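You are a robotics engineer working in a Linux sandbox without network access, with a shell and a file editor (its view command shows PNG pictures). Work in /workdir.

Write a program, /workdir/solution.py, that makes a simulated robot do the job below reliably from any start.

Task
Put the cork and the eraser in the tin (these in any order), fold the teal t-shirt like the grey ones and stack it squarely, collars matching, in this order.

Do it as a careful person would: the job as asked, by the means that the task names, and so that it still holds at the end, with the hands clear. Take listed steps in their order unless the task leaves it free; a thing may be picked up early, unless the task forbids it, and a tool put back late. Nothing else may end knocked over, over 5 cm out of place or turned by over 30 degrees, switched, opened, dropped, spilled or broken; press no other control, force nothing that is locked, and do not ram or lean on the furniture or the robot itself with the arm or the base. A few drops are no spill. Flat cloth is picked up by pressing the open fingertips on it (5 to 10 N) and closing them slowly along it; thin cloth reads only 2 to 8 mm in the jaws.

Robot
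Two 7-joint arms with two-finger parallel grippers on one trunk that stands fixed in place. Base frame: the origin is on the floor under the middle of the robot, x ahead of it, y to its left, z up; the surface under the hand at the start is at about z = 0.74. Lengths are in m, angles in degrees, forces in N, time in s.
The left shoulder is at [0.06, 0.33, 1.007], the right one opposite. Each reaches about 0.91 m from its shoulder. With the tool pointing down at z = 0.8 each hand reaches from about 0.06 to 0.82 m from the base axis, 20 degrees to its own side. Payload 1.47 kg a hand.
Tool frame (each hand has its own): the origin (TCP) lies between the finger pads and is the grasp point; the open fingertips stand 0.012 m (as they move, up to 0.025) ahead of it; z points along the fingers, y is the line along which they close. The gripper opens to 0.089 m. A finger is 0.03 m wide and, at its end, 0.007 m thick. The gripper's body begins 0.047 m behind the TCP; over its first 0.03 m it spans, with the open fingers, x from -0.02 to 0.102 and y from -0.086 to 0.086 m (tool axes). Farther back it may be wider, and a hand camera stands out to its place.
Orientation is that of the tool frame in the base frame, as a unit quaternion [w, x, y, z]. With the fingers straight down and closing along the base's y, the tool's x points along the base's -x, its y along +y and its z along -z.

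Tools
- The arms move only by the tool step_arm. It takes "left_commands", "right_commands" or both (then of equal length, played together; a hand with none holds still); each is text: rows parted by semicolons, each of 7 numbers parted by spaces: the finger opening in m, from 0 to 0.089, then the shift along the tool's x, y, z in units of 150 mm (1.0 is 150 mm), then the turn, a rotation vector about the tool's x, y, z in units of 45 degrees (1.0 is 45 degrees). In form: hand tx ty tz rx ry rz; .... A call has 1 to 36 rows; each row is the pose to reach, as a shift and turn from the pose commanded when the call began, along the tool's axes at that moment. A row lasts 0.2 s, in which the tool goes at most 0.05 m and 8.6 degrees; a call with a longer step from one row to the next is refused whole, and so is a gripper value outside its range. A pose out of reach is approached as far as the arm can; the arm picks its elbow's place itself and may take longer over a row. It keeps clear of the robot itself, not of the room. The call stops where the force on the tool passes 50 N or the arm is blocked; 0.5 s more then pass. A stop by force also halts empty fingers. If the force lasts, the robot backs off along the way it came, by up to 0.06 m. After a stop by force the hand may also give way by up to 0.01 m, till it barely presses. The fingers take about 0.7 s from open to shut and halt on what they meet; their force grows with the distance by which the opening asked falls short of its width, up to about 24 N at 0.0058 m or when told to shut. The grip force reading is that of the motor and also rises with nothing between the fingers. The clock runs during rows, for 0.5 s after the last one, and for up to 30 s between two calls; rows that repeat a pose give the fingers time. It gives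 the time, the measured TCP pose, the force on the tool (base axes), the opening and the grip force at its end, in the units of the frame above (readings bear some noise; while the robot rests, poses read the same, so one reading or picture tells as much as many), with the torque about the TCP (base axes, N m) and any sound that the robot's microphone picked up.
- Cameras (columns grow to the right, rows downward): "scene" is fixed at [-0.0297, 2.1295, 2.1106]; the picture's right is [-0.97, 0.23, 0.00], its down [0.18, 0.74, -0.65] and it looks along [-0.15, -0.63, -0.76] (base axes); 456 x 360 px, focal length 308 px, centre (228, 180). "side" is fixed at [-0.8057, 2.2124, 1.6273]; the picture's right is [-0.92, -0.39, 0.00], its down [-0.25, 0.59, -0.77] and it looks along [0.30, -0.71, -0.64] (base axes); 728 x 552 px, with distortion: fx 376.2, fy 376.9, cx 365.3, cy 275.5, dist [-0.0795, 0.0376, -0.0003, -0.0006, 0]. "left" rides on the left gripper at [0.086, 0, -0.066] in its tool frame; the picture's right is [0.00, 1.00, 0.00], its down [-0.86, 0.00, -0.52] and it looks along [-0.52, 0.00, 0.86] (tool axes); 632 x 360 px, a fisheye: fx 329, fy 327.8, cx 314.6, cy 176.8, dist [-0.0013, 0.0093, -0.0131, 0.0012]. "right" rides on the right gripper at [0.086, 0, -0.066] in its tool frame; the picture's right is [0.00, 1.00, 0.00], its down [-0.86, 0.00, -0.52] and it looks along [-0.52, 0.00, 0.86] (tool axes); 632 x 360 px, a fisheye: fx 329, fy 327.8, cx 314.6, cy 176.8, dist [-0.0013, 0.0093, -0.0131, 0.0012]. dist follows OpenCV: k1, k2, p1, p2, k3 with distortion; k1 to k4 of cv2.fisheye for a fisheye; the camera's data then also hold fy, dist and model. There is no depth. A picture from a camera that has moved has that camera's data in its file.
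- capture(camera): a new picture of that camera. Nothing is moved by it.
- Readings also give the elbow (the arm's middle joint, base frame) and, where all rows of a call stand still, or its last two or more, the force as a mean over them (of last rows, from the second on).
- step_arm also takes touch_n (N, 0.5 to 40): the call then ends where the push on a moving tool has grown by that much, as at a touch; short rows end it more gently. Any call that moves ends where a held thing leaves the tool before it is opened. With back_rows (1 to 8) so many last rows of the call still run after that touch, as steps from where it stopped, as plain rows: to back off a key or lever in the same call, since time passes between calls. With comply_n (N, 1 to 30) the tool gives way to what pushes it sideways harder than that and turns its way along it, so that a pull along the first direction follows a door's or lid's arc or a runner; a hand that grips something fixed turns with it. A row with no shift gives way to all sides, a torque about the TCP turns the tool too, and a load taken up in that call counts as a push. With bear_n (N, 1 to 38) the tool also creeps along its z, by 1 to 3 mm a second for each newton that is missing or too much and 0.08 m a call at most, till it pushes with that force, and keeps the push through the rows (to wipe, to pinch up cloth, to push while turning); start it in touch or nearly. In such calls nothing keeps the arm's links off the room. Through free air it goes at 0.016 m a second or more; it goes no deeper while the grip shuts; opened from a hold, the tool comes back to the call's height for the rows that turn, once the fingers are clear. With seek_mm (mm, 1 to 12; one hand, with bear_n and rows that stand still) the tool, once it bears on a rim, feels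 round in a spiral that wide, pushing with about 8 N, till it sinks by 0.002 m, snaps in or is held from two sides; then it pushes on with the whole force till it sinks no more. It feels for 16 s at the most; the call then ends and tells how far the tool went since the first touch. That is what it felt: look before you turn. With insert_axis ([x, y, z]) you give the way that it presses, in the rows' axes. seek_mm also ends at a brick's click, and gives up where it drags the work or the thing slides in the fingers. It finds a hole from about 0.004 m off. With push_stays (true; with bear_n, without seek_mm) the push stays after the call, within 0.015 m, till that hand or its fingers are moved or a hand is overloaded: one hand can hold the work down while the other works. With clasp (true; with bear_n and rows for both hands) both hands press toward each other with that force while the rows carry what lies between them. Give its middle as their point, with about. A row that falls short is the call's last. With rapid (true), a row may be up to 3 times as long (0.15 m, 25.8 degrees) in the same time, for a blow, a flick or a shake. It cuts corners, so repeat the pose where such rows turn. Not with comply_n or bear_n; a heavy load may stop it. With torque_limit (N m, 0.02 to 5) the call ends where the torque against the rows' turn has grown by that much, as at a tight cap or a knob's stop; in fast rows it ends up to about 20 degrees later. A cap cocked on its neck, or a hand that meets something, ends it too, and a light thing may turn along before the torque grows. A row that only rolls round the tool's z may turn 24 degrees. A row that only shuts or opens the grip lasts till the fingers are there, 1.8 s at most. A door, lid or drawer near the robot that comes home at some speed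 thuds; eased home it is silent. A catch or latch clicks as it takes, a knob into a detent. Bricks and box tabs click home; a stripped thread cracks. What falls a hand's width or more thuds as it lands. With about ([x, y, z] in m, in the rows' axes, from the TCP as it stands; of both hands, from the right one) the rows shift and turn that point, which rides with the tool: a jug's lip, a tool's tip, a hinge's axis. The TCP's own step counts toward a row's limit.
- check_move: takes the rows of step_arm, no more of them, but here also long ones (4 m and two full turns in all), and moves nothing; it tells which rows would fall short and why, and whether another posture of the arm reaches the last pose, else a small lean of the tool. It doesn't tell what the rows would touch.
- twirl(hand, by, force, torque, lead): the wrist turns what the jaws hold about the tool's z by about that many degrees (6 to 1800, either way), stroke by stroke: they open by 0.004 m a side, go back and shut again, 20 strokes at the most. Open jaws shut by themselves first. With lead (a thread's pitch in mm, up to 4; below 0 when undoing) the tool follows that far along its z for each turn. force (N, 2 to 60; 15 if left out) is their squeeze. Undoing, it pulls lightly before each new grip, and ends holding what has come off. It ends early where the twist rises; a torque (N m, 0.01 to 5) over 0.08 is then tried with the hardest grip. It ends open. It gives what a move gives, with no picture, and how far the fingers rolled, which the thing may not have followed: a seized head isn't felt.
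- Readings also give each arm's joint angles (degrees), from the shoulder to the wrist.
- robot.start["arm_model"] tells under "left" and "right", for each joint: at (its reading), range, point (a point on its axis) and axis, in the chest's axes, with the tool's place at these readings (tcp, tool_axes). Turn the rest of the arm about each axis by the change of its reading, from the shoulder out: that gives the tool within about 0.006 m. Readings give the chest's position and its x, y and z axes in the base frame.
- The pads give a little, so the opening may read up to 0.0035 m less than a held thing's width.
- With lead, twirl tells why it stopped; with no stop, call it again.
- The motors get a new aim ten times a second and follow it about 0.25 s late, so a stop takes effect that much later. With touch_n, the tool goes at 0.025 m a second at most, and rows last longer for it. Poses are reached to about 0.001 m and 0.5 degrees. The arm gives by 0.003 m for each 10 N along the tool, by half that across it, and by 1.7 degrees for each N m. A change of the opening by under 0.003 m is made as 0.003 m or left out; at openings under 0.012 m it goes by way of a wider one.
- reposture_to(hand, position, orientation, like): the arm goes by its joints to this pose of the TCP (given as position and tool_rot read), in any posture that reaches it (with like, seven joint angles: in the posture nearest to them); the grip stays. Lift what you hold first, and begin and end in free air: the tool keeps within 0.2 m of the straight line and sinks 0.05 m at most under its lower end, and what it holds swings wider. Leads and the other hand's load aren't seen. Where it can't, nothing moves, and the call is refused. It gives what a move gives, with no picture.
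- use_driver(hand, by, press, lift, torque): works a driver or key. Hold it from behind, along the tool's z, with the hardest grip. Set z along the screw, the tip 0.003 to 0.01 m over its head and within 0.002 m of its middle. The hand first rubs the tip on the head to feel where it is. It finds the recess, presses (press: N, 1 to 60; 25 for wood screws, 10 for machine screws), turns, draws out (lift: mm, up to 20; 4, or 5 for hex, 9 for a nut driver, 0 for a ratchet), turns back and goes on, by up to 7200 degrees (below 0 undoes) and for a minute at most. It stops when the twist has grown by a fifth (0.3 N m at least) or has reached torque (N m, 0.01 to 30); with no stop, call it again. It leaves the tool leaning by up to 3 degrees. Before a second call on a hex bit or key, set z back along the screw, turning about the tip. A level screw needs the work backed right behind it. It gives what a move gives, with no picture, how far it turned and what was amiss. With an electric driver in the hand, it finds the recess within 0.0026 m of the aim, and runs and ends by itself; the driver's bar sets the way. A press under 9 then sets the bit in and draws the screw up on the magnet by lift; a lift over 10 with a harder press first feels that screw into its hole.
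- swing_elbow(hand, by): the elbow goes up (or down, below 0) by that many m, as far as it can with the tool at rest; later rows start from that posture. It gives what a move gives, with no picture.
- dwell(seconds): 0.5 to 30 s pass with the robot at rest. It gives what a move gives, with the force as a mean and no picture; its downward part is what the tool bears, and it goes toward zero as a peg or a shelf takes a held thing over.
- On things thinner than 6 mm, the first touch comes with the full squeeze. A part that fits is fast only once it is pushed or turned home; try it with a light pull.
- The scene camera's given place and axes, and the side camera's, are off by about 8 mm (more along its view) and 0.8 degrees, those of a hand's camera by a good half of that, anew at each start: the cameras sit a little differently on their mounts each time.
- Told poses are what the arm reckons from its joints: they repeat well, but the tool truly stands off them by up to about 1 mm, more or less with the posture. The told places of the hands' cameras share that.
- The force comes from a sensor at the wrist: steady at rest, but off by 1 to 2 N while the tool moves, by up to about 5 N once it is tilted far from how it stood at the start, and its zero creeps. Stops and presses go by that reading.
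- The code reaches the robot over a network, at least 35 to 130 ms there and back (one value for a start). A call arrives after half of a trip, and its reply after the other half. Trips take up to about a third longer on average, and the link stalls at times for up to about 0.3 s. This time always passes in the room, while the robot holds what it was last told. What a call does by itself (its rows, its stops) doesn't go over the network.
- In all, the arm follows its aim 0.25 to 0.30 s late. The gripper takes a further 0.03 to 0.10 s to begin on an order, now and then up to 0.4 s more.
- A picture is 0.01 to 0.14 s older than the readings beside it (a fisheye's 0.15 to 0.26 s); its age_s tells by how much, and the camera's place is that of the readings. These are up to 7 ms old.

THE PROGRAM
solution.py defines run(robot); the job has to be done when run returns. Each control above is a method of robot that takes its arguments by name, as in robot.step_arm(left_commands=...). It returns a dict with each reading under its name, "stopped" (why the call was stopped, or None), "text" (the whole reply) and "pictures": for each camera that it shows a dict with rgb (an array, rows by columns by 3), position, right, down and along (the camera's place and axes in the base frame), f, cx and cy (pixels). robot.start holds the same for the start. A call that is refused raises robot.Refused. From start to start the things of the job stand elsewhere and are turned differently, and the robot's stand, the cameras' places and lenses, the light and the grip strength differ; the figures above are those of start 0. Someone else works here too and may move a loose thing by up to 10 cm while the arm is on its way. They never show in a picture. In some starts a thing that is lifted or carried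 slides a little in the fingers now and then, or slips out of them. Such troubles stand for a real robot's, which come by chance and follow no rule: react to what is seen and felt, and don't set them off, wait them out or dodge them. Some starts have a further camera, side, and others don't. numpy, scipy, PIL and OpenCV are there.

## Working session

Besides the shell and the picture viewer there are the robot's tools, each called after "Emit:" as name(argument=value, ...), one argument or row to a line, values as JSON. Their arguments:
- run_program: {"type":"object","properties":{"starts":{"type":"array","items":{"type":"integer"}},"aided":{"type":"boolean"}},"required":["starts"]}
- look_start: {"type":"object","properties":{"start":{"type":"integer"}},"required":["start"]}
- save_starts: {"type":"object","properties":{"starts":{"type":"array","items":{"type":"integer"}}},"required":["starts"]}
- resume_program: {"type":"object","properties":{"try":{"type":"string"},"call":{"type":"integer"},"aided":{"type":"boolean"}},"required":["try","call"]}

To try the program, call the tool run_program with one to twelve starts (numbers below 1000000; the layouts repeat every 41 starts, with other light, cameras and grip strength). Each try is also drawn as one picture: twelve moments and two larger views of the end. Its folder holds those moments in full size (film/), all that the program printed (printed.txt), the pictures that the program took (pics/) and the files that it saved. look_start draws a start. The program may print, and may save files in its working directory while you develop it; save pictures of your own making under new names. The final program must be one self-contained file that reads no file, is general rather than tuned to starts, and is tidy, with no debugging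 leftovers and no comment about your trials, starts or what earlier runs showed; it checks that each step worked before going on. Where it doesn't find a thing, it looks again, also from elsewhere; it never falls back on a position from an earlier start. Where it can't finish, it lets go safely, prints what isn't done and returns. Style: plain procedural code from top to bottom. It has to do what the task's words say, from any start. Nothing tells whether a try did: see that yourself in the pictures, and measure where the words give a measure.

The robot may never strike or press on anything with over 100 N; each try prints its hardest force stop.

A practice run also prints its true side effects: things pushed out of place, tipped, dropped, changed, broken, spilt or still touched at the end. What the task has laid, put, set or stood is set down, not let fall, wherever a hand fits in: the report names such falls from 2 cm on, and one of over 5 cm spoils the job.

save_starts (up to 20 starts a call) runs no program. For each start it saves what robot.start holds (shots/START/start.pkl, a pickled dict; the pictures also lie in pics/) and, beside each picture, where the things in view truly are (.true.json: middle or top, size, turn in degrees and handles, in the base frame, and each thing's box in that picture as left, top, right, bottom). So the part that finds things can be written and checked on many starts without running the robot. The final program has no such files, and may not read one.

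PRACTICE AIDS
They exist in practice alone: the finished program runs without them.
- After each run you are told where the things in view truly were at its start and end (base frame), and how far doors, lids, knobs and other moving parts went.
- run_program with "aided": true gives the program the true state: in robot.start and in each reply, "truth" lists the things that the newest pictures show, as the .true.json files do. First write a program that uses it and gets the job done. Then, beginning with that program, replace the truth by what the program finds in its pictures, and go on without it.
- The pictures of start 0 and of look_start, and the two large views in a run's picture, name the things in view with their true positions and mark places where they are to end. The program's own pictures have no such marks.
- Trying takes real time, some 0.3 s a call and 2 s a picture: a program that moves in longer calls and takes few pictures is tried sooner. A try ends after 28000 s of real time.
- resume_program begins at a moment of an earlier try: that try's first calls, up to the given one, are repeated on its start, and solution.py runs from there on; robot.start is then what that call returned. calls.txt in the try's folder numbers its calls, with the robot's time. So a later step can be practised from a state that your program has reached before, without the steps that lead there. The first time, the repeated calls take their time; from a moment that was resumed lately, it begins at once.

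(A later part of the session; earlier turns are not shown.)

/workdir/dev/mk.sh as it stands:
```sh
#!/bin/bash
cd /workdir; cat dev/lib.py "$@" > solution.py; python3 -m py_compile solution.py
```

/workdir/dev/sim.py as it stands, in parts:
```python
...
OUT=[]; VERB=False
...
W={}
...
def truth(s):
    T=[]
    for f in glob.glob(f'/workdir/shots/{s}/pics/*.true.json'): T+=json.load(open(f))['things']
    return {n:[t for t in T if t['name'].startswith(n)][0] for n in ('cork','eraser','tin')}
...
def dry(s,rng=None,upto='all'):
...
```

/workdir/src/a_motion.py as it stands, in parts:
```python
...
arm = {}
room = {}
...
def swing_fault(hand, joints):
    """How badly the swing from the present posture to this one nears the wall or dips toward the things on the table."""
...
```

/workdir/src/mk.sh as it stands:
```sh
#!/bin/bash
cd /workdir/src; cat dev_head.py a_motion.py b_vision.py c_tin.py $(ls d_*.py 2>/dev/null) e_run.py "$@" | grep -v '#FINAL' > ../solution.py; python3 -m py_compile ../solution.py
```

```bash
cd /workdir; cat src/c_tin.py src/d_fold.py
```

```text
# ---------------------------------------------------------------- looking round

def survey(robot):
    """Calibrate the hands' cameras, find the pile and the wall, and give the views taken."""
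    first = {hand: developed(robot.start["pictures"][hand]) for hand in HANDS}
    place, axes = arm["right"]["place"], arm["right"]["axes"]
    arm["left"]["fix"] = calibrate([first["left"]], arm["left"]["place"], arm["left"]["axes"])
    arm["right"]["fix"] = calibrate([first["right"]], place, axes)
    centres, radii = balls("right", arm["right"]["joints"][None])
    room["wall"] = (centres[0, :, 1] - radii).min()
    rest(robot, "left")

    views = [first["right"], look(robot, np.array([0.47, 0.22]), -90, 0.42, 8), look(robot, np.array([0.51, 0.03]), -180, 0.45)]
    rim = cloth_outline(views[1:], 0)
    if len(rim) < 300:
        raise Stuck("the teal t-shirt is not in sight")
    room["middle"] = np.percentile(rim, [1, 99], axis=0).mean(0)
    views.append(look(robot, room["middle"] + [0.02, -0.37], -270, 0.42, 8))
    arm["right"]["fix"] = calibrate(views, place, axes)
    views = [mounted(view, arm["right"]["fix"]) for view in views]
    room["mat"] = mat_hue(views)

    room["shirt"] = cloth_in(views[1:], 0.0025) or measure(robot, room["middle"], 0.44, 0.0025)
    guess = np.array([0.495 * room["shirt"]["length"], 1.1 * room["shirt"]["half"]])
    rough = find_pile(views[-1:], room["middle"] + [-0.03, -0.42], 0.2, guess)
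    room["pile"] = rough or {"middle": room["middle"] + [-0.05, -0.42], "size": guess}
    views += locate_pile(robot)
    room["wall"] = find_wall(views[-3:], room["pile"])
    room["tin"] = find_tin(views[-1], room["middle"] + [0.15, -0.35], 0.25) or find_tin(views[-3], room["middle"] + [0.15, -0.35], 0.25)
    log("survey", room["middle"], room["wall"], room["pile"], room["tin"])  #DEV
    return views


def locate_pile(robot):
    """Measure the pile from two places above it, and give the two views."""
    near, size = room["pile"]["middle"], room["pile"]["size"]
    for shift in ((0, 0), (0, 0), (0.12, 0.04), (-0.08, 0.04)):
        views = [look(robot, near + shift + [along, 0], -270, 0.34, 8) for along in (-0.03, 0.07)]
        pile = find_pile(views, near, 0.18, size)
        if pile:
            seen_whole = np.abs(pile["middle"] - near - shift).max() < 0.05
            near = pile["middle"]
            if seen_whole:
                room["pile"] = pile
                return views
    raise Stuck("the pile of grey shirts is not in sight")


def locate_tin(robot):
    """Find the tin from above, and give the view."""
    near = room["tin"]["middle"] if room["tin"] else room["middle"] + [0.2, -0.35]
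    for shift, yaw, height in (((0, 0.01), -180, 0.3), ((-0.04, 0.04), -270, 0.42), ((0, 0.2), -180, 0.42), ((-0.2, 0.1), -270, 0.42)):
        view = look(robot, near + shift, yaw, height, 8)
        room["tin"] = find_tin(view, near + shift, 0.2)
        if room["tin"]:
            log("tin", room["tin"])  #DEV
            return view
    raise Stuck("the tin is not in sight")


def search(robot, name, near):
    """Look for the cork or the eraser, first where it was and then all round the shirt."""
    round_shirt = [((-0.14, -0.2), -270), ((-0.14, 0.22), -90), ((-0.12, -0.2), -120), ((-0.08, 0), -180), ((0.12, -0.28), -180), ((0.12, 0.15), -180)]
    places = [] if near is None else [(near, -180), (near, -90)]
    for xy, yaw in places + [(room["middle"] + shift, yaw) for shift, yaw in round_shirt]:
        thing = spot([look(robot, np.maximum(xy, [0.3, room["wall"] + 0.2]), yaw, 0.38)], name, near)
        if thing:
            return thing
    raise Stuck(f"the {name} is not in sight")


# ---------------------------------------------------------------- the cork and the eraser

def grips_for(hand, name, thing, goal):
    """Ways to take the thing and to set it down at goal, with the same lean so that it lands as it stood; the handiest first."""
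    def lean(xy, yaw):
        return leaning(hand, above(xy, 0.05), down(yaw), down(yaw)[:, 1])[1]

    def outward(xy):
        return heading(shoulder(hand) - above(xy, 0))

    xy, pile = thing["middle"], room["pile"]["middle"]
    if name == "cork":
        choices = [(outward(xy) + turn, 0.06, abs(turn) / 10) for turn in (0, -35, 35, -70, 70)]
    else:
        choices = [(outward(xy) + wrap(thing["yaw"] + turn - outward(xy), 180), opening, cost) for turn, opening, cost in ((0, 0.055, 0), (90, 0.07, 20))]
    past_pile = [min(goal[0], pile[0] + 0.17), max(goal[1], pile[1] + 0.17, min(xy[1], pile[1] + 0.3))]
    grips = []
    for yaw, opening, cost in choices:
        for turn in (0, -30, 30):
            pitch = max(lean(xy, yaw), lean(goal, outward(goal) + turn))
            take, put = down(yaw, pitch), down(outward(goal) + turn, pitch)
            height = (0.012 if name == "cork" else 0.005) + 0.015 * np.sin(np.radians(pitch))
            way = [pose(above(xy, 0.11), take, opening), pose(above(xy, height), take, 0.03)[:2] + (opening,)]
            way += [pose(above(point, height + 0.042), axes, 0) for point, axes in ((xy, take), (past_pile, put), (goal, put))]
            if pitch < 34:
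                grips.append({"hand": hand, "goal": goal, "way": way, "height": height, "opening": opening, "cost": pitch + cost + abs(turn) / 8})
    return sorted(grips, key=lambda grip: grip["cost"])


def best_grip(name, thing, goal):
    """The grip that brings the thing to goal; the left hand brings over what is awkward for the right one."""
    grips = grips_for("right", name, thing, goal)
    handover = room["middle"] + [-0.05, -0.215]
    if np.linalg.norm(thing["middle"] - handover) > 0.04:
        grips += grips_for("left", name, thing, handover)
    faults = []
    for grip in grips:
        faults.append(plan({grip["hand"]: grip["way"]})[0])
        if faults[-1] < 0.05:
            break
    if not faults:
        raise Stuck(f"the {name} is out of reach")
    log("grip", len(faults), "of", len(grips), np.round(faults, 2), grips[np.argmin(faults)]["hand"], grips[np.argmin(faults)]["cost"])  #DEV
    return grips[np.argmin(faults)]


def set_down(robot, hand, xy, height):
    """Lower the held thing till it stands, and let go. False, still holding it, if it meets something higher up."""
    axes = arm[hand]["axes"]
    if move(robot, {hand: [pose(above(xy, height + 0.008), axes, 0)]}, step=0.004, touch_n=3):
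        move(robot, {hand: [pose(above(xy, height - 0.008), axes, 0)]}, step=0.002, touch_n=2.5)
    log("set down at %.4f" % (tips_of(hand)[2] - TABLE - height))  #DEV
    if tips_of(hand)[2] > TABLE + height + 0.013 and arm[hand]["width"] > 0.012:
        move(robot, {hand: [here(hand, 0.02 * UP)]})
        return False
    move(robot, {hand: [here(hand, opening=arm[hand]["width"] + 0.014)]}, wait=1)
    move(robot, {hand: [here(hand, 0.03 * UP)]}, step=0.015)
    return True


def carry(robot, name, thing, goal):
    """One try at bringing the thing to goal. Gives the place to look for it afterwards."""
    for _ in range(4):
        grip, xy = best_grip(name, thing, goal), thing["middle"]
        hand = grip["hand"]
        if hand == "left":
            rest(robot, "right")
        get_ready(robot, {hand: grip["way"]})
        move(robot, {hand: grip["way"][:1]}, wait=2)
        thing = spot([snap(robot, hand)], name, xy)
        log("hover", name, xy, thing, "opening", grip["opening"])  #DEV
        if thing is None:
            return xy
        if np.linalg.norm(thing["middle"] - xy) < 0.015:
            break
    else:
        return thing["middle"]

    taking, lifted = ((place + level(thing["middle"] - xy), axes, opening) for place, axes, opening in grip["way"][1:3])
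    xy, way = thing["middle"], [lifted, *grip["way"][3:]]
    move(robot, {hand: [(taking[0] + 0.04 * UP, *taking[1:])]})
    thing = spot([snap(robot, hand)], name, xy)
    log("low", thing)  #DEV
    if thing and np.linalg.norm(thing["middle"] - xy) > 0.012:
        return thing["middle"]
    if not move(robot, {hand: [taking]}, step=0.005, touch_n=4):
        return xy
    move(robot, {hand: [here(hand, opening=0)]})
    log("gripped %.4f" % arm[hand]["width"])  #DEV
    if arm[hand]["width"] < 0.012:
        move(robot, {hand: [here(hand, opening=grip["opening"])]})
        return xy

    move(robot, {hand: way}, step=0.03)
    if arm[hand]["width"] < 0.012:
        return tips_of(hand)[:2]
    floor = 0.004 if hand == "right" else 0
    if np.linalg.norm(tips_of(hand)[:2] - grip["goal"]) < 0.01:
        if set_down(robot, hand, grip["goal"], grip["height"] + floor):
            return grip["goal"]
        move(robot, {hand: way[1:2]}, step=0.03)
    move(robot, {hand: way[:1]}, step=0.03)
    if not set_down(robot, hand, xy, grip["height"] + 0.004):
        raise Stuck(f"there is no free place for the {name}")
    return xy


def in_tin(thing):
    offset = (thing["middle"] - room["tin"]["middle"]) @ flat(room["tin"]["yaw"])
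    return abs(offset[0]) < 0.078 and abs(offset[1]) < 0.043


def stow(robot, name, other, views):
    """Put the thing into the tin, at the end that the other one leaves free, and see that it lies there."""
    thing = spot(views, name) or search(robot, name, None)
    view = room.pop("tin view", None) or locate_tin(robot)
    for _ in range(8):
        middle, along = room["tin"]["middle"], flat(room["tin"]["yaw"])[:, 0]
        taken = spot([view], other, middle)
        side = -np.sign((taken["middle"] - middle) @ along) if taken and in_tin(taken) else -np.sign(along[1] + 1e-6)
        near = carry(robot, name, thing, middle + 0.034 * side * along)
        view = locate_tin(robot)
        thing = spot([view], name, near)
        log("after carry", name, near, thing)  #DEV
        if thing and in_tin(thing):
            room["tin view"] = view
            return
        thing = search(robot, name, near)
    raise Stuck(f"the {name} did not get into the tin")



# ---------------------------------------------------------------- handling cloth

def edge_grip(edge, way, camera, opening, dip=4, clear=0.004, splay=0):
    """A pinch of the cloth's edge: one finger stands clear of it on the mat, the other on the cloth.

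    way points from the edge into the cloth and camera to the side for the hand's camera;
    dip lowers the outer finger, and splay leans the hand to its camera's side.
    """
    yaw = heading(way) + (90 if flat(heading(way))[:, 1] @ camera < 0 else -90)
    grip = {"edge": edge, "way": way, "level": down(yaw, -splay), "opening": opening, "depth": opening - clear,
            "open at": edge + (opening / 2 - clear) * way, "shut at": edge + (opening - clear) * way}
    grip["axes"] = rolled(grip, -dip)
    return grip


def rolled(grip, angle):
    """The grip's axes with the fingers swung back toward the edge."""
    return Rotation.from_rotvec(np.cross(UP, level(grip["way"])) * angle, degrees=True).as_matrix() @ grip["level"]


def approach(grip, height):
    return pose(above(grip["open at"], height), grip["axes"], grip["opening"])


def hover(hand, grip):
    tips = above(grip["open at"], 0.1)
    return pose(tips, leaning(hand, tips, grip["axes"], SIDEWAYS)[0], grip["opening"])


def press(robot, hands, force):
    """Let the hands sink till they bear on what is under them. False if they do not."""
    for _ in range(4):
        play(robot, {hand: [here(hand)] * 6 for hand in hands}, bear_n=force)
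        if all(arm[hand]["force"][2] > force - 1.6 for hand in hands):
            status("pressed")  #DEV
            return True
    status("not pressed")  #DEV
    return False


def pinch(robot, grips, thickness):
    """Press the open fingers on the cloth and close them, the inner one staying in its place. True if all hold cloth."""
    if not (move(robot, {hand: [approach(grip, thickness + 0.03)] for hand, grip in grips.items()}, wait=1)
            and move(robot, {hand: [approach(grip, thickness)] for hand, grip in grips.items()}, step=0.015, wait=1)):
        return False
    press(robot, grips, 6)
    closed = np.minimum(np.arange(1, 11) / 8, 1)
    play(robot, {hand: [here(hand, f * level(grip["way"]) * grip["opening"] / 2, (1 - f) * grip["opening"]) for f in closed]
                 for hand, grip in grips.items()}, bear_n=6)
    status("pinched")  #DEV
    return all(holds(hand) for hand in grips)


def holds(hand):
    return arm[hand]["asked"] == 0 and arm[hand]["width"] > 0.0008


def unpinch(robot, grips):
    """Undo a pinch on the spot, the outer finger spreading the edge out again."""
    move(robot, {hand: [here(hand, 0.003 * UP - level(grip["way"]) * (grip["opening"] - arm[hand]["asked"]) / 2, grip["opening"])]
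                 for hand, grip in grips.items()}, wait=2)
    move(robot, {hand: [here(hand, 0.008 * UP)] for hand in grips})
    move(robot, {hand: [here(hand, -0.6 * grip["opening"] * level(grip["way"]))] for hand, grip in grips.items()}, step=0.012)
    rise(robot, grips)


def follow(robot, rows):
    """Carry the cloth along the rows, going on as long as one hand has it. Gives the last row reached."""
    last, done = len(next(iter(rows.values()))) - 1, -1
    for _ in range(3):
        if play(robot, {hand: r[done + 1:] for hand, r in rows.items()}):
            return last
        done = int(np.argmin(sum(np.linalg.norm([row[0] - arm[hand]["place"] for row in r], axis=1) for hand, r in rows.items())))
        if done == last or not any(holds(hand) for hand in rows) or all(holds(hand) for hand in rows):
            break
    return done


def arch(start, end, first_axes, last_axes, count, style):
    """Poses that take pinched cloth over a crease: up and down like a roof, so that it neither drags nor pleats."""
    span = np.linalg.norm((end - start)[:2])
    turn = Rotation.from_matrix(last_axes @ first_axes.T).as_rotvec()
    poses = []
    for f in np.arange(1, count + 1) / count:
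        lift = ((1.1 * f * span) ** -8 + (style["fall"] * (1 - f) * span + 1e-6) ** -8 + style["ceiling"] ** -8) ** -0.125
        axes = Rotation.from_rotvec(turn * max(f - 0.3, 0) / 0.7).as_matrix() @ first_axes
        poses.append(pose(start + f * (end - start) + lift * UP, axes, 0))
    return poses


def release(robot, strokes):
    """Open the fingers and stroke the pinched edge out with them."""
    move(robot, {hand: [here(hand, opening=0.026)] for hand in strokes}, wait=2)
    move(robot, {hand: [here(hand, stroke + 0.002 * UP)] for hand, stroke in strokes.items()}, step=0.012)
    move(robot, {hand: [here(hand, 0.03 * UP)] for hand in strokes}, step=0.015)
    rise(robot, strokes)


def way_over(hand, grip, goal, style):
    """The fingertips' place and axes where a fold begins, after any tug, and where it ends."""
    way, tug = level(grip["way"]), style["tug"]
    start, end = above(grip["shut at"], 0.014 if tug else 0.003) - tug * way, goal - grip["depth"] * way
    for angle in (style["roll"], 0):
        axes, lean = leaning(hand, end + STROKE * way, rolled(grip, angle), SIDEWAYS)
        if lean == 0:
            break
    return (start, leaning(hand, start, grip["axes"], SIDEWAYS)[0] if tug else grip["axes"]), (end, axes)


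def fold_ways(grips, goals, style):
    ways = {}
    for hand, grip in grips.items():
        (start, first), (end, last) = way_over(hand, grip, goals[hand], style)
        far = end + STROKE * level(grip["way"])
        ways[hand] = [hover(hand, grip), approach(grip, 0), pose(start, first, 0), *arch(start, end, first, last, 8, style),
                      pose(far, last, 0), pose(far + 0.09 * UP, last, 0)]
    return ways


def lay_over(robot, cloth, grips, goals, style):
    """Pinch the edges and lay them over to their goals."""
    for hand in set(HANDS) - set(grips):
        rest(robot, hand)
    get_ready(robot, fold_ways(grips, goals, style))
    if not still_there(snap(robot, max(grips)), cloth):
        return
    if not pinch(robot, grips, cloth["height"] + 0.005):
        return unpinch(robot, grips)
    keys = {hand: way_over(hand, grip, goals[hand], style) for hand, grip in grips.items()}
    if style["tug"]:
        move(robot, {hand: [pose(*start, 0)] for hand, (start, _) in keys.items()}, step=0.008, turn=3)
        status("tugged")  #DEV
    count = 10 + int(max(np.linalg.norm(end[0] - start[0]) for start, end in keys.values()) / 0.017)
    follow(robot, {hand: arch(tips_of(hand), end, arm[hand]["axes"], axes, count, style) for hand, (_, (end, axes)) in keys.items()})
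    status("over")  #DEV
    if style["tug"]: snap(robot, "right")  #DEV
    release(robot, {hand: STROKE * level(grip["way"]) for hand, grip in grips.items()})


def slide(robot, stops, height):
    """Press the open right hand on the cloth from this height and slide it; each stop is a place and the turn made by then."""
    path = stops[:1]
    for (start, before), (goal, after) in zip(stops, stops[1:]):
        count = int(abs(after - before) // 60) + int(np.linalg.norm(goal - start) > 0.002 or after != before)
        path += [(start + f * (goal - start), before + f * (after - before)) for f in np.arange(1, count + 1) / max(count, 1)]
    rest(robot, "left")
    options = []
    for yaw in (0, -90, -180, -270):
        way = [pose(above(xy, height), down(yaw + turn), 0.08) for xy, turn in path]
        way.insert(0, (way[0][0] + 0.09 * UP, *way[0][1:]))
        options.append((plan({"right": way})[0] + 0.01 * (yaw % 180 > 0), way))
    way = min(options, key=lambda option: option[0])[1]
    get_ready(robot, {"right": way})
    move(robot, {"right": [(way[1][0] + 0.02 * UP, *way[1][1:])]}, wait=1)
    move(robot, {"right": way[1:2]}, step=0.01, wait=1)
    if press(robot, ["right"], 4):
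        for place, axes, opening in way[2:]:
            move(robot, {"right": [(np.append(place[:2], arm["right"]["place"][2]), axes, opening)]}, step=0.008, turn=5, bear_n=4)
    status("slid")  #DEV
    move(robot, {"right": [here("right", 0.03 * UP)]}, step=0.015)
```

```bash
cd /workdir; cat src/d_stack.py src/e_run.py; cat dev/sim.py; cat dev/rep.py; cat src/xr.py src/x7.py src/x10.py
```

```text
# ---------------------------------------------------------------- folding the shirt

def measure(robot, xy, lens, *shape):
    """Measure the shirt from right above it, looking from other places too if need be; shape is passed on to cloth_in."""
    for yaw, higher in ((-180, 0), (-180, 0), (-165, 0.04), (-195, 0.08)):
        view = look(robot, xy - [0.015, 0], yaw, min(lens + higher, 0.48))
        rim = cloth_outline([view], 0)
        middle = np.percentile(rim, [1, 99], axis=0).mean(0) if len(rim) else room["middle"]
        cloth = cloth_in([view], *shape)
        if cloth and np.linalg.norm(middle - xy) < 0.05:
            describe("cloth", cloth)  #DEV
            return cloth
        xy = middle
    raise Stuck("the teal t-shirt does not lie as it should")


def measure_again(robot, shirt, guides):
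    return measure(robot, middle_of(shirt), 0.44, 0.004, shirt["yaw"], 0.5, guides)


def fold_sleeve(robot, shirt):
    """Lay the right sleeve onto the back, so that it ends up under its side and cannot turn over later."""
    for _ in range(4):
        u, v = tip_of(shirt, -1)
        if -v < shirt["half"] + 0.04:
            return shirt
        along, left = flat(shirt["yaw"]).T
        goals = {"right": above(at(shirt, u - 0.005, -2 * (shirt["half"] + 0.012) - v), 0.017)}
        choices = [{"right": edge_grip(at(shirt, u - 0.005, v), left, camera, 0.034, clear=0)} for camera in (along, -along)]
        lay_over(robot, shirt, min(choices, key=lambda grips: plan(fold_ways(grips, goals, SIDE_FOLD))[0]), goals, SIDE_FOLD)
        shirt = measure_again(robot, shirt, (-1, 1))
    raise Stuck("the sleeve does not fold in")


def fold_side(robot, shirt, sign, keep):
    """Lay the left (sign 1) or right side over the back, so that the shirt keeps this width."""
    far, near = HANDS[::sign]
    for _ in range(4):
        crease = keep - shirt["half"]
        along, left = flat(shirt["yaw"]).T
        u, v = np.abs(tip_of(shirt, sign))
        spots = {near: (0.02, side_of(shirt, sign, 0.02), 0.004, 0)}
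        if u > 0.55 * shirt["length"] and v > max(spots[near][1], crease) + 0.04:
            spots[far] = (u - 0.005, v, -0.002, -0.012)
        else:
            spots[far] = (0.75 * shirt["length"], side_of(shirt, sign, 0.75 * shirt["length"]), 0.003, 0.002)
        spots = {hand: place for hand, place in spots.items() if place[1] > crease + 0.022}
        if not spots:
            return shirt
        grips = {hand: edge_grip(at(shirt, u, sign * v), -sign * left, -along, min(0.034, v - crease - 0.005), clear=clear) for hand, (u, v, clear, _) in spots.items()}
        goals = {hand: above(at(shirt, u, sign * (2 * crease - v - further)), 0.03 if hand == far and sign < 0 else 0.017) for hand, (u, v, _, further) in spots.items()}
        lay_over(robot, shirt, grips, goals, SIDE_FOLD)
        shirt = measure_again(robot, shirt, (-sign,))
    raise Stuck("the t-shirt's side does not fold in")


def fold_collar(robot, strip):
    """Roll the collar's end over onto the hem, and give the bundle.

    The strip is slid into reach for the pinch, and drawn out again so that the hem is clear of the table's edge and of the trunk.
    """
    full, tug = strip["length"], END_FOLD["tug"]
    for _ in range(5):
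        along, left = flat(strip["yaw"]).T
        collar = at(strip, strip["length"], 0)[0]
        if collar > 0.724:
            start = at(strip, 0.11, 0)
            strip["origin"] = at(strip, 0.719 - collar, 0)
            slide(robot, [(start, 0), (at(strip, 0.11, 0), 0)], 0.008)
        else:
            crease = strip["length"] - 0.525 * full
            middle = (side_of(strip, 1, full - 0.05) - side_of(strip, -1, full - 0.05)) / 2
            grips, goals = {}, {}
            for hand, sign in zip(HANDS, (1, -1)):
                u = end_of(strip, middle + sign * 0.068) - 0.002
                grips[hand] = edge_grip(at(strip, u, middle + sign * 0.068), -along, sign * left, 0.04, 3, 0.004, 8)
                goals[hand] = above(at(strip, 2 * crease - u + tug, sign * 0.068), 0.026)
            lay_over(robot, strip, grips, goals, END_FOLD)
            cloth = measure(robot, at(strip, 0.1 + tug, 0), 0.36, 0.015, strip["yaw"] + 180, 0.8)
            if cloth["length"] < 0.6 * full:
                return cloth
        strip = measure_again(robot, strip, (-1, 1))
        if strip["length"] < full - 0.03:
            break
    raise Stuck("the t-shirt does not fold in half")


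def fold(robot):
    width = room["pile"]["size"][1] + 0.002
    shirt = measure(robot, middle_of(room["shirt"]), 0.44, 0.0025, room["shirt"]["yaw"])
    room["hem"] = shirt["origin"][0]
    shirt = fold_side(robot, shirt, 1, shirt["half"] + width / 2)
    shirt = fold_sleeve(robot, shirt)
    shirt = fold_side(robot, shirt, -1, width)
    room["strip"] = shirt; checkpoint("strip")  #DEV
    return fold_collar(robot, shirt)


# ---------------------------------------------------------------- stacking

def stage(robot, bundle):
    """Slide the bundle beside the pile, its collar pointing nearly the same way."""
    pile = room["pile"]
    goal, yaw = pile["middle"] + flat(pile["yaw"] - 13)[:, 1] * 0.34, pile["yaw"] - 25
    for _ in range(4):
        start, turn = middle_of(bundle), wrap(yaw - bundle["yaw"])
        if np.linalg.norm(start - goal) < 0.03 and abs(turn) < 9:
            return bundle
        inward = np.maximum(start, [room["hem"] + 0.12, -1])
        slide(robot, [(start, 0), (inward, 0), (goal, turn)], 0.02)
        bundle = measure(robot, goal, 0.34, 0.015, yaw, 0.8)
    raise Stuck("the folded t-shirt does not slide to the pile")


def haul(bundle, grips, roll, stroke):
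    """The hands' ways that lift the bundle over the pile's edge and draw it out on top.

    The left hand leans by roll to reach; the last two poses stroke the pinched edge out and leave it.
    """
    pile = room["pile"]
    turn = pile["yaw"] - bundle["yaw"]
    left = flat(pile["yaw"])[:, 1]
    top = pile["height"] + 0.009
    ways = {}
    for hand, angle, lead, out in (("left", roll, 0.006 + 0.001 * (roll - 44), stroke), ("right", 32, -0.005, 0.025)):
        grip = grips[hand]
        start, back = grip["shut at"], grip["way"]
        end = pile["middle"] + flat(turn) @ (start - middle_of(bundle)) + lead * left
        axes = rot("z", turn) @ rolled(grip, angle)
        low = 0.014 + np.abs(axes[2, :2]) @ [0.015, 0.011] + max(angle - 45, 0) * 0.0007
        path = ((0.13, 0.09), (0.06, 0.09), (0.012, 0.05), (0, low), (-out, low + 0.008))
        way = [pose(above(start - 0.02 * back, 0.06), grip["axes"], 0), pose(above(start - 0.06 * back, top + 0.055), grip["level"], 0)]
        way += [pose(above(end + v * left, top + over), axes, 0) for v, over in path]
        ways[hand] = way + [(way[-1][0] + 0.03 * UP - 0.04 * axes[:, 2], axes, 0)]
    return ways


def best_haul(bundle):
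    """The grips on the bundle's side, and the ways onto the pile, that suit the arms best."""
    along, left = flat(bundle["yaw"]).T
    options = []
    for roll, stroke in ((44, 0.02), (49, 0.02), (49, 0.008), (54, 0.008), (58, 0)):
        for splays in ((14, 12), (9, 17), (19, 9)):
            spots = zip(HANDS, (0.032, bundle["length"] - 0.048), (-along, along), splays)
            grips = {hand: edge_grip(at(bundle, u, -side_of(bundle, -1, u)), left, camera, 0.054, 8, 0.005, splay) for hand, u, camera, splay in spots}
            ways = haul(bundle, grips, roll, stroke)
            ways = {hand: [approach(grips[hand], 0.1), approach(grips[hand], 0), *ways[hand]] for hand in HANDS}
            fault = plan(ways)[0]
            log("haul", roll, stroke, splays, round(fault, 2))  #DEV
            if fault == 0:
                return grips, ways
            options.append((fault + 0.03 * len(options), grips, ways))
    return min(options, key=lambda option: option[0])[1:]


def draw_on(robot, bundle):
    """Pinch the bundle's side with both hands and draw it onto the pile. False if it has not left the mat."""
    grips, ways = best_haul(bundle)
    get_ready(robot, ways)
    if not still_there(snap(robot, "right"), bundle):
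        return False
    if not pinch(robot, grips, 0.018):
        unpinch(robot, grips)
        return False
    move(robot, {hand: [here(hand, 0.015 * UP)] for hand in HANDS}, step=0.01)
    rows = spaced({hand: [here(hand), *way[2:-2]] for hand, way in ways.items()}, 0.022, 6)
    follow(robot, {hand: r[1:] for hand, r in rows.items()})
    status("hauled %d" % len(rows["left"])); snap(robot, "right")  #DEV
    move(robot, {hand: [here(hand, 0.007 * UP, 0.03)] for hand in HANDS}, wait=3)
    stroked, clear = ({hand: way[i][:2] for hand, way in ways.items()} for i in (-2, -1))
    for poses, lift, step in ((stroked, 0, 0.01), (clear, 0, 0.015), (stroked, 0.035, 0.02), (stroked, -0.011, 0.012), (clear, 0.03, 0.015)):
        move(robot, {hand: [(place + lift * UP, axes, 0.02 if lift else 0.03)] for hand, (place, axes) in poses.items()}, step=step)
        status("stroked"); snap(robot, "right")  #DEV
    move(robot, {"left": [here("left", (0, 0.15, 0.03))]})
    return True


def on_pile(robot):
    """The bundle as it lies on the pile, and the shift and the turn that would square it."""
    pile = room["pile"]
    for shift in ((0, 0), (0.03, 0.05)):
        bundle = cloth_in([look(robot, pile["middle"] + shift, -270, 0.4, 4)], pile["height"] + 0.024, pile["yaw"], 0.8)
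        if bundle:
            describe("stacked", bundle); log("OFF", (middle_of(bundle) - pile["middle"]) @ flat(pile["yaw"]), bundle["yaw"] - pile["yaw"])  #DEV
            return bundle, pile["middle"] - middle_of(bundle), wrap(pile["yaw"] - bundle["yaw"])
    raise Stuck("the folded t-shirt is not on the pile")


def stack(robot, bundle):
    locate_pile(robot)
    log("pile", room["pile"])  #DEV
    for _ in range(4):
        bundle = stage(robot, bundle)
        room["bundle"] = bundle; checkpoint("staged")  #DEV
        if draw_on(robot, bundle):
            break
        bundle = measure(robot, middle_of(bundle), 0.34, 0.015, bundle["yaw"], 0.8)
    else:
        raise Stuck("the folded t-shirt cannot be pinched")
    checkpoint("drawn")  #DEV
    bundle, shift, turn = on_pile(robot)
    error = np.abs(shift @ flat(room["pile"]["yaw"])).max() + 0.1 * np.radians(abs(turn))
    outer_size = room["pile"]["size"] + 0.01
    if error > 0.025 or np.abs([bundle["length"], 2 * bundle["half"]] - outer_size).max() > 0.025:
        raise Stuck("the t-shirt does not lie squarely on the pile")


# ---------------------------------------------------------------- the job

def let_go(robot):
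    """Set down what the hands still hold, and take them clear."""
    for hand in HANDS:
        if holds(hand):
            move(robot, {hand: [here(hand, (TABLE + 0.005 - tips_of(hand)[2]) * UP)]}, step=0.005, touch_n=3)
            move(robot, {hand: [here(hand, opening=arm[hand]["width"] + 0.025)]}, wait=2)
    rise(robot, HANDS, 0.16)
    for hand in HANDS:
        rest(robot, hand)


def begin(robot):
    room.update(chest=np.array(robot.start["chest position"], float))
    for hand in HANDS:
        arm[hand] = {"model": robot.start["arm_model"][hand], "asked": OPEN}
    note(robot.start)


def run(robot):
    begin(robot)
    to_do = ["put the cork in the tin", "put the eraser in the tin", "fold the teal t-shirt", "stack it on the grey ones"]
    try:
        views = survey(robot)
        checkpoint("survey")  #DEV
        stow(robot, "cork", "eraser", views)
        to_do.pop(0)
        stow(robot, "eraser", "cork", views)
        to_do.pop(0)
        checkpoint("tin")  #DEV
        bundle = fold(robot)
        to_do.pop(0)
        room["bundle"] = bundle; checkpoint("bundle")  #DEV
        stack(robot, bundle)
        to_do.pop(0)
    except (Stuck, robot.Refused) as why:
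        print(f"Stopped, as {why}. Not done: {'; '.join(to_do)}.")
    if not to_do: look(robot, room["pile"]["middle"], -270, 0.22, 45)  #DEV
    let_go(robot)
# offline kinematic dry run of the whole program with ideal vision
exec(open('/workdir/dev/t_h.py').read().split("if __name__")[0])
import glob,copy
OUT=[]; VERB=False
def log(*a):
    if VERB: print(*a)
def status(*a): pass
def checkpoint(*a): pass
def dev_note(*a): pass
def flag(*a): OUT.append(W['stage']+': '+' '.join(str(x) for x in a))
W={}
def setj(h,q):
    p,t=forward(h,q[None])[:2]; arm[h].update(joints=q.copy(),place=p[0],axes=t[0])
def judge(paths,what):
    P={h:paths.get(h,arm[h]['joints'][None]) for h in HANDS}
    g=arm_gap(balls('left',P['left']),balls('right',P['right']))
    if g<0.015: flag(what,'armgap %.3f'%g)
    for h,p in paths.items():
        w=wall_gap(h,p).min(); lim=np.array(arm[h]['model']['range']); lee=np.minimum(p-lim[:,0],lim[:,1]-p)
        if w<0.03: flag(what,h,'wall %.3f'%w)
        if lee.min()<4: flag(what,h,'limit J%d %.0f'%(lee.min(0).argmin()+1,lee.min()))
        if p[:,3].max()>J4MAX: flag(what,h,'J4 %.0f'%p[:,3].max())
J4MAX=171
def play(robot,rows,**o):
    paths={}
    for h in rows:
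        q=arm[h]['joints'][None]; path=[]; worst=0
        for r in rows[h]:
            q,m=solve(h,q,r,4); path.append(q[0]); worst=max(worst,m[0])
        paths[h]=np.array(path)
        if worst>0.003: flag('rows',h,'miss %.3f'%worst)
    judge(paths,'rows')
    for h in rows:
        g=rows[h][-1][2]; setj(h,paths[h][-1]); arm[h]['place']=rows[h][-1][0].copy(); arm[h]['axes']=rows[h][-1][1]
        arm[h].update(asked=g,width=max(g,0.025 if W['stage'] in ('cork','eraser') else 0.003),force=np.array([0,0,6.]))
    return True
class Robot:
    class Refused(Exception): pass
    def reposture_to(self,hand,position,orientation,like):
        q=np.array(like); path=np.linspace(arm[hand]['joints'],q,14); p=forward(hand,path)[0]
        a,b=p[0],p[-1]; f=np.clip((p-a)@(b-a)/max((b-a)@(b-a),1e-9),0,1); dev=np.linalg.norm(p-a-f[:,None]*(b-a),axis=1).max()
        W['swings']+=1
        if dev>0.2: W['refused']+=1; raise self.Refused()
        f=swing_fault(hand,q)
        if f>0.05: flag('swing',hand,room['swing'])
        other=HANDS[hand=='left']; g=arm_gap(balls(hand,path),balls(other,arm[other]['joints'][None]))
        if g<0.0: flag('swing',hand,'armgap %.3f'%g)
        setj(hand,q); return {}
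def snap(robot,hand): return None
def still_there(*a): return True
def truth(s):
    T=[]
    for f in glob.glob(f'/workdir/shots/{s}/pics/*.true.json'): T+=json.load(open(f))['things']
    return {n:[t for t in T if t['name'].startswith(n)][0] for n in ('cork','eraser','tin')}
def spot(views,name,near=None): return copy.deepcopy(W[name])
def find_tin(*a): return dict(W['tin'])
def find_pile(*a): return dict(W['pile'])
_sd=set_down
def set_down(robot,hand,xy,height):
    axes=arm[hand]['axes']; move(robot,{hand:[pose(above(xy,height),axes,0)]}); move(robot,{hand:[here(hand,0.03*UP,0.04)]}); W[W['stage']]['middle']=np.array(xy); return True
# canonical cloth from a real run
a0,r0=pickle.load(open('/workdir/runs/043_start4102/state_strip.pkl','rb')); C0=np.array([0.521,0.02])
_log=log
CAN=[cloth_in([V('043_start4102',13)],0.0025,0),cloth_in([V('043_start4102',16)],0.004,0,0.5,(-1,)),cloth_in([V('043_start4102',18)],0.004,0,0.5,(-1,1)),r0['strip']]
CAN.append(pickle.load(open('/workdir/runs/043_start4102/state_bundle.pkl','rb'))[1]['bundle'])
def cloth_now():
    return dict(W['cloth'])
def measure(robot,xy,lens,*shape):
    look(robot,xy-[0.015,0],-180,min(lens,0.48)); return cloth_now()
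def put(i): W['i']=i; W['cloth']=dict(CAN[i],origin=CAN[i]['origin']-C0+W['c']); W['stage']=['side1','sleeve','side2','collar','stack'][i]
_lo=lay_over
def lay_over(*a): _lo(*a); put(W['i']+1)
_sl=slide
def slide(robot,stops,height):
    _sl(robot,stops,height); c=W['cloth']; turn=stops[-1][1]
    W['cloth']=dict(c,origin=stops[-1][0]+flat(turn)@(c['origin']-stops[0][0]),yaw=c['yaw']+turn)
def on_pile(robot):
    look(robot,room['pile']['middle'],-270,0.4,4); return fake(room['pile']['middle'],room['pile']['yaw']),np.zeros(2),0
def dry(s,rng=None,upto='all'):
    OUT.clear(); robot=Robot(); c,p,y=load(s); T=truth(s); W.update(c=c,swings=0,refused=0,stage='survey',pile=dict(room['pile'],yaw=y+1.3))
    for n in T: W[n]=dict(middle=np.array(T[n].get('centre',T[n].get('top'))[:2]),yaw=T[n]['yaw'],rank=2)
    if rng is not None:
        for n in ('cork','eraser'):
            a=rng.uniform(0,6.3); W[n]['middle']=np.maximum(W[n]['middle']+rng.uniform(0.04,0.1)*np.array([np.cos(a),np.sin(a)]),[c[0]-0.23,p[1]+0.13]); W[n]['yaw']=rng.uniform(0,180)
    room['tin']=W['tin']; room.pop('tin view',None); room['wall']=c[1]-0.571
    try:
        rest(robot,"left")
        look(robot, np.array([0.47, 0.22]), -90, 0.42, 8), look(robot, np.array([0.51, 0.03]), -180, 0.45); look(robot, c + [0.02, -0.37], -270, 0.42, 8); locate_pile(robot)
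        if upto=='search':
            W['stage']='search'; W['none']=None
            try: search(robot,'none',W['cork']['middle'])
            except Stuck as e: assert 'sight' in str(e),e
            return
        for n,o in (('cork','eraser'),('eraser','cork')): W['stage']=n; stow(robot,n,o,[])
        if upto=='tin': return
        put(0); room['shirt']=cloth_now(); b=fold(robot); stack(robot,b); W['stage']='end'; let_go(robot)
    except Stuck as e: flag('STUCK',e)
if __name__=='__main__':
    upto=sys.argv[1]; seed=int(sys.argv[2]); VERB=len(sys.argv)==4
    for s in (map(int,sys.argv[3:]) if len(sys.argv)>3 else range(41)):
        dry(s,np.random.default_rng(seed*100+s) if seed else None,upto)
        o=list(dict.fromkeys(re.sub(r' -?[\d.]+$','',x) for x in OUT)) if (re:=__import__('re')) else 0
        worst=[[x for x in OUT if x.startswith(k)] for k in o]
        if OUT or W['refused']: print(s,'refused',W['refused'],'of',W['swings'],'|','; '.join(min(w,key=lambda x:(-1 if 'J4' in x or 'miss' in x else 1)*float(x.split()[-1]) if x[-1].isdigit() else 0) for w in worst)[:330],flush=True)
import sys,glob,re,os,subprocess
runs=sorted(glob.glob('/workdir/runs/*')); tag=sys.argv[1] if len(sys.argv)>1 else os.path.basename(runs[-1])[:3]
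pics=[]
for r in sorted(glob.glob('/workdir/runs/%s_*'%tag),key=lambda r:int(r.split('start')[-1])):
    L=open(r+'/log.txt').read().split('\n'); c=lambda k:sum(k in l for l in L)
    cl=[re.search(r'yaw (\S+) len (\S+) half (\S+)',l).groups() for l in L if re.match(r' *\S+ (cloth|stacked) ',l)]
    off=[l.split('OFF')[1] for l in L if ' OFF ' in l]
    tops=[eval(l[l.index('{'):])['top_z'] for l in L if '   truth {' in l]
    print(os.path.basename(r),'hover',c(' hover '),'grips',c('gripped'),'pinches',c(' pinched '),'slides',c(' slid '),'| w',' '.join('%.0f'%(2000*float(x[2])) for x in cl),'| len',cl[-1][1] if cl else '','OFF',re.sub(r'(\.\d)\d{6,}',r'\1',off[-1]) if off else '','top',tops[-1:] )
    for l in L:
        if '!!' in l or 'refused' in l or 'not pressed' in l or (' swing ' in l and ' 0.00 low' not in l) or ('play ended' in l and 'changed by as much' not in l) or (' plan ' in l and not re.search(r"\] 0\.[01]\d gap",l)): print('    ',re.sub(' +',' ',l)[:170])
    v=sorted(glob.glob(r+'/v*.pkl')); pics+=v[-2:]
subprocess.run(['python3','/workdir/dev/mp.py','4','0.7']+pics)
RUN="043_start4102"
def run(robot):
    begin(robot); restore(robot, RUN, "staged")
    draw_on(robot, room["bundle"]); on_pile(robot)
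    look(robot, room["pile"]["middle"], -270, 0.22, 45)
    let_go(robot)
_play = play
def play(robot, rows, **o):
    n = len(next(iter(rows.values())))
    if o or n < 8: return _play(robot, rows, **o)
    for i in range(0, n, 2):
        if not _play(robot, {h: r[i:i + 2] for h, r in rows.items()}): return False
        if wall_gap("right", arm["right"]["joints"][None])[0] < 0.005: raise Stuck("wall")
    return True
def run(robot):
    begin(robot)
    try:
        views = survey(robot); stow(robot, "cork", "eraser", views)
    except Stuck as e: print(e)
```

```bash
cd /workdir; src/mk.sh; cd dev; python3 sim.py tin 0 11 2>&1 | tail -50; cat t_h.py | head -40
```

```text
swing left 0.00 low 0.122 0.122 0.122 wall 0.606 2
plan ['right'] 0.00 gap 0.359 wall 0.068 faults 0.00 0.00
swing right 0.00 low 0.122 0.122 0.122 wall -0.008 2
plan ['right'] 0.00 gap 0.287 wall 0.096 faults 0.00 0.00
swing right 0.00 low 0.122 0.122 0.122 wall 0.068 2
plan ['right'] 0.00 gap 0.408 wall 0.082 faults 0.00 0.00
swing right 0.00 low 0.122 0.122 0.122 wall 0.074 2
plan ['right'] 0.00 gap 0.354 wall 0.042 faults 0.00 0.00
swing right 0.00 low 0.122 0.122 0.122 wall 0.042 2
plan ['right'] 0.00 gap 0.405 wall 0.060 faults 0.00 0.00
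swing right 0.00 low 0.122 0.122 0.122 wall 0.042 2
plan ['right'] 0.00 gap 0.424 wall 0.064 faults 0.00 0.00
swing right 0.00 low 0.122 0.122 0.122 wall 0.059 2
tin {'middle': array([ 0.652, -0.258]), 'yaw': -89.0, 'rank': 2}
grip 1 of 30 [0.] right 0.0
plan ['right'] 0.00 gap 0.313 wall 0.111 faults 0.00 0.00
swing right 5.78 low 0.122 -0.053 0.111 wall 0.030 2
swing right 1.49 low 0.122 0.122 0.122 wall -0.017 1
swing right 0.00 low 0.122 0.122 0.122 wall 0.041 0
swing right 1.49 low 0.122 0.122 0.122 wall -0.017 0
swing right 0.00 low 0.122 0.122 0.122 wall 0.041 2
plan ['right'] 0.00 gap 0.313 wall 0.111 faults 0.00 0.00
swing right 3.00 low 0.122 0.025 0.111 wall 0.011 2
swing right 2.15 low 0.122 0.122 0.122 wall -0.034 1
swing right 1.40 low 0.122 0.122 0.122 wall -0.015 0
11 refused 0 of 9 | cork: STUCK the arms do not reach the place
exec(open('/workdir/dev/load.py').read())
import json,time
def lay(s):
    T=json.load(open(f'/workdir/shots/{s}/pics/000_scene.true.json'))['things']+json.load(open(f'/workdir/shots/{s}/pics/000_right.true.json'))['things']
    sh=[t for t in T if 'teal' in t['name']][0]; p=max([t for t in T if 'folded' in t['name']],key=lambda t:t['centre'][2])
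    return np.array(sh['centre'][:2]),np.array(p['centre'][:2]),p['yaw']+90
class R: pass
def load(s):
    r=R(); r.start=pickle.load(open(f'/workdir/shots/{s}/start.pkl','rb')); begin(r)
    c,p,y=lay(s); room['wall']=c[1]-0.571; room['pile']=dict(middle=p,yaw=y,height=0.033,size=np.array([.218,.178])); room['middle']=c
    return c,p,y
def fake(mid,yaw,L=0.222,h=0.093):
    us=np.arange(0,L,0.005); rim=np.vstack([np.c_[us,us*0+h],np.c_[us,us*0-h]])
    return dict(origin=mid-flat(yaw)[:,0]*L/2,yaw=yaw,length=L,half=h,rim=rim)
if __name__=='__main__':
    def log(*a): print(*a)
    for s in map(int,sys.argv[1:]):
        c,p,y=load(s); print('start',s,p,y); t=time.time()
        best_haul([fake(p+flat(y+o/3)@[0,0.33],y+o) for o in (0,-25)]); print(time.time()-t)
```

```bash
cd /workdir/dev; cat > t_w.py <<'EOF'
import sys
src=open('/workdir/dev/sim.py').read().split("if __name__=='__main__'")[0]
exec(src)
_rp=reposture
def reposture(robot,hand,goal,joints,splits=2):
    if W['stage']=='cork': print('  '*(3-splits),hand,np.round(arm[hand]['joints']),'->',np.round(joints),goal[0],'%.2f'%swing_fault(hand,joints),room['swing'])
    return _rp(robot,hand,goal,joints,splits)
for s in map(int,sys.argv[1:]):
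    dry(s,None,'tin'); print(s,truth(s)['cork'].get('centre'),OUT)
print(arm['right']['model']['range'])
EOF
python3 t_w.py 11 23 33 34 37
```

```text
   right [ -5.  -5.  34. 124. -31.  82. 130.] -> [-68.  -7.  77. 143.  -7.   0.  18.] [ 0.5845 -0.248   0.9351] 0.00 low 0.122 0.122 0.122 wall 0.059
   right [-68.  -7.  77. 143.  -7.   0.  18.] -> [ 157.   40. -124.  155.   39.   58.  -31.] [ 0.32   -0.166   0.8715] 5.78 low 0.122 -0.053 0.111 wall 0.030
     right [-68.  -7.  77. 143.  -7.   0.  18.] -> [ 59. -14. -38. 123.  -7.  81.  13.] [ 0.4064 -0.2194  0.9905] 1.49 low 0.122 0.122 0.122 wall -0.017
       right [-68.  -7.  77. 143.  -7.   0.  18.] -> [ -4. -15.  19. 134.  -5.  44.  13.] [ 0.5087 -0.2288  0.9905] 0.00 low 0.122 0.122 0.122 wall 0.041
       right [ -4. -15.  19. 134.  -5.  44.  13.] -> [ 59. -14. -38. 123.  -7.  81.  13.] [ 0.4064 -0.2194  0.9905] 1.49 low 0.122 0.122 0.122 wall -0.017
   right [ -4. -15.  19. 134.  -5.  44.  13.] -> [-23. -29.  30. 127.  14.  80. -29.] [ 0.4  -0.24  1.05] 0.00 low 0.122 0.122 0.122 wall 0.041
   right [-23. -29.  30. 127.  14.  80. -29.] -> [ 157.   40. -124.  155.   39.   58.  -31.] [ 0.32   -0.166   0.8715] 3.00 low 0.122 0.025 0.111 wall 0.011
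     right [-23. -29.  30. 127.  14.  80. -29.] -> [ 73. -15. -55. 124.  11.  93. -11.] [ 0.3282 -0.1827  0.9905] 2.15 low 0.122 0.122 0.122 wall -0.034
       right [-23. -29.  30. 127.  14.  80. -29.] -> [ 25. -22. -13. 127.  12.  85. -21.] [ 0.3641 -0.2091  1.0334] 1.40 low 0.122 0.122 0.122 wall -0.015
11 [0.32, -0.166, 0.757] ['cork: STUCK the arms do not reach the place']
   right [  2.   0.  22. 120. -36.  80. 127.] -> [ 28.  10. -25. 129.  26.   3. -21.] [ 0.6535 -0.328   0.9351] 0.00 low 0.121 0.121 0.121 wall 0.041
   right [ 28.  10. -25. 129.  26.   3. -21.] -> [ 45.   3. -20. 130.   2.  47.  -1.] [ 0.464  -0.141   0.8715] 0.00 low 0.121 0.111 0.111 wall 0.047
   right [  9.  51. -23.  58.  19.  74.  -8.] -> [ 26.  10. -23. 129.  24.   3. -19.] [ 0.6535 -0.328   0.9351] 0.00 low 0.121 0.121 0.121 wall 0.044
23 [0.464, -0.141, 0.757] ['survey: swing right low 0.121 0.121 0.121 wall -0.010']
   right [  8.   3.  19. 117. -35.  83. 129.] -> [ 54.   5. -50. 138.   3.   0.   3.] [ 0.6165 -0.295   0.9351] 0.00 low 0.121 0.121 0.121 wall 0.043
   right [ 54.   5. -50. 138.   3.   0.   3.] -> [ -3. -46.  51. 159.  40.  61.   3.] [ 0.25   -0.122   0.8715] 0.60 low 0.121 0.111 0.111 wall 0.005
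     right [ 54.   5. -50. 138.   3.   0.   3.] -> [ 22. -28.  -3. 147.  18.  40.   0.] [ 0.4338 -0.1647  0.9905] 1.37 low 0.121 0.121 0.121 wall -0.014
       right [ 54.   5. -50. 138.   3.   0.   3.] -> [ 35. -17. -24. 140.   5.  28.   6.] [ 0.5299 -0.225   0.9905] 1.53 low 0.121 0.121 0.121 wall -0.018
   right [ 54.   5. -50. 138.   3.   0.   3.] -> [ 155.   30. -149.  127.   15.   80.  -30.] [ 0.4  -0.24  1.05] 0.00 low 0.121 0.121 0.121 wall 0.043
   right [ 155.   30. -149.  127.   15.   80.  -30.] -> [ 163.   62. -118.  157.   54.   74.   -8.] [ 0.25   -0.122   0.8715] 0.00 low 0.121 0.111 0.111 wall 0.092
   right [ 40.  58. -68.  76.  53.  80. -26.] -> [ 54.   5. -50. 138.   3.   0.   3.] [ 0.6165 -0.295   0.9351] 0.00 low 0.121 0.121 0.121 wall 0.043
33 [0.25, -0.122, 0.757] []
   right [-10.  -1.  34. 121. -35.  80. 126.] -> [-41.  -5.  46. 145.  35.   0. -29.] [ 0.5745 -0.337   0.9351] 0.00 low 0.122 0.122 0.122 wall 0.041
   right [-41.  -5.  46. 145.  35.   0. -29.] -> [ 158.   50. -131.  162.   41.   63.  -33.] [ 0.297  -0.217   0.8715] 6.28 low 0.122 -0.066 0.111 wall 0.026
     right [-41.  -5.  46. 145.  35.   0. -29.] -> [ 67. -27. -51. 127. -16.  87.  15.] [ 0.3781 -0.2838  0.9905] 4.10 low 0.122 0.122 0.122 wall -0.082
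       right [-41.  -5.  46. 145.  35.   0. -29.] -> [ 11. -20.  -6. 138.  10.  45. -13.] [ 0.487  -0.2692  0.9905] 0.63 low 0.122 0.122 0.122 wall 0.004
       right [ 11. -20.  -6. 138.  10.  45. -13.] -> [ 67. -27. -51. 127. -16.  87.  15.] [ 0.3781 -0.2838  0.9905] 3.46 low 0.122 0.122 0.122 wall -0.082
   right [ 11. -20.  -6. 138.  10.  45. -13.] -> [-23. -29.  30. 127.  14.  80. -29.] [ 0.4  -0.24  1.05] 0.00 low 0.122 0.122 0.122 wall 0.004
   right [-23. -29.  30. 127.  14.  80. -29.] -> [-21. -50.  48. 162.  40.  63. -32.] [ 0.297  -0.217   0.8715] 0.00 low 0.122 0.111 0.111 wall 0.086
   right [-138.  -39.  121.   98.   36.   65.  -23.] -> [-41.  -5.  46. 145.  35.   0. -29.] [ 0.5745 -0.337   0.9351] 0.00 low 0.122 0.122 0.122 wall 0.042
34 [0.297, -0.217, 0.757] ['cork: swing right low 0.122 0.122 0.122 wall 0.004', 'eraser: swing right low 0.122 0.122 0.122 wall 0.017']
   right [ -9.  -0.  34. 120. -35.  81. 127.] -> [ 32.   6. -28. 135.  13.   1.  -9.] [ 0.6305 -0.318   0.9351] 0.00 low 0.121 0.121 0.121 wall 0.036
   right [ 32.   6. -28. 135.  13.   1.  -9.] -> [-12. -61.  46. 167.  42.  70. -34.] [ 0.255  -0.208   0.8715] 0.41 low 0.121 0.111 0.111 wall 0.010
     right [ 32.   6. -28. 135.  13.   1.  -9.] -> [  7. -31.   3. 149.  25.  43. -26.] [ 0.4387 -0.219   0.9905] 0.69 low 0.121 0.121 0.121 wall 0.003
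       right [ 32.   6. -28. 135.  13.   1.  -9.] -> [ 17. -16. -12. 141.  16.  26. -14.] [ 0.5388 -0.2658  0.9905] 0.77 low 0.121 0.121 0.121 wall 0.001
       right [ 17. -16. -12. 141.  16.  26. -14.] -> [  7. -31.   3. 149.  25.  43. -26.] [ 0.4387 -0.219   0.9905] 0.01 low 0.121 0.121 0.121 wall 0.001
     right [  7. -31.   3. 149.  25.  43. -26.] -> [-12. -61.  46. 167.  42.  70. -34.] [ 0.255  -0.208   0.8715] 0.00 low 0.121 0.111 0.111 wall 0.012
   right [-152.  -54.  126.   68.   42.   77.  -20.] -> [ 32.   6. -28. 135.  13.   1.  -9.] [ 0.6305 -0.318   0.9351] 0.08 low 0.121 0.121 0.121 wall 0.018
     right [-152.  -54.  126.   68.   42.   77.  -20.] -> [-63. -17.  67. 128.  32.   4. -17.] [ 0.6505 -0.301   1.1126] 0.00 low 0.121 0.121 0.121 wall 0.082
     right [-63. -17.  67. 128.  32.   4. -17.] -> [ 32.   6. -28. 135.  13.   1.  -9.] [ 0.6305 -0.318   0.9351] 0.00 low 0.121 0.121 0.121 wall 0.022
37 [0.255, -0.208, 0.757] ['cork: swing right low 0.121 0.121 0.121 wall 0.001', 'cork: rows right J4 171', 'cork: rows right J4 172', 'cork: rows right J4 172', 'cork: rows right J4 172']
[[-175.0, 175.0], [-116.0, 118.0], [-175.0, 175.0], [-3.0, 181.0], [-175.0, 175.0], [-95.0, 178.0], [-175.0, 175.0]]
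```

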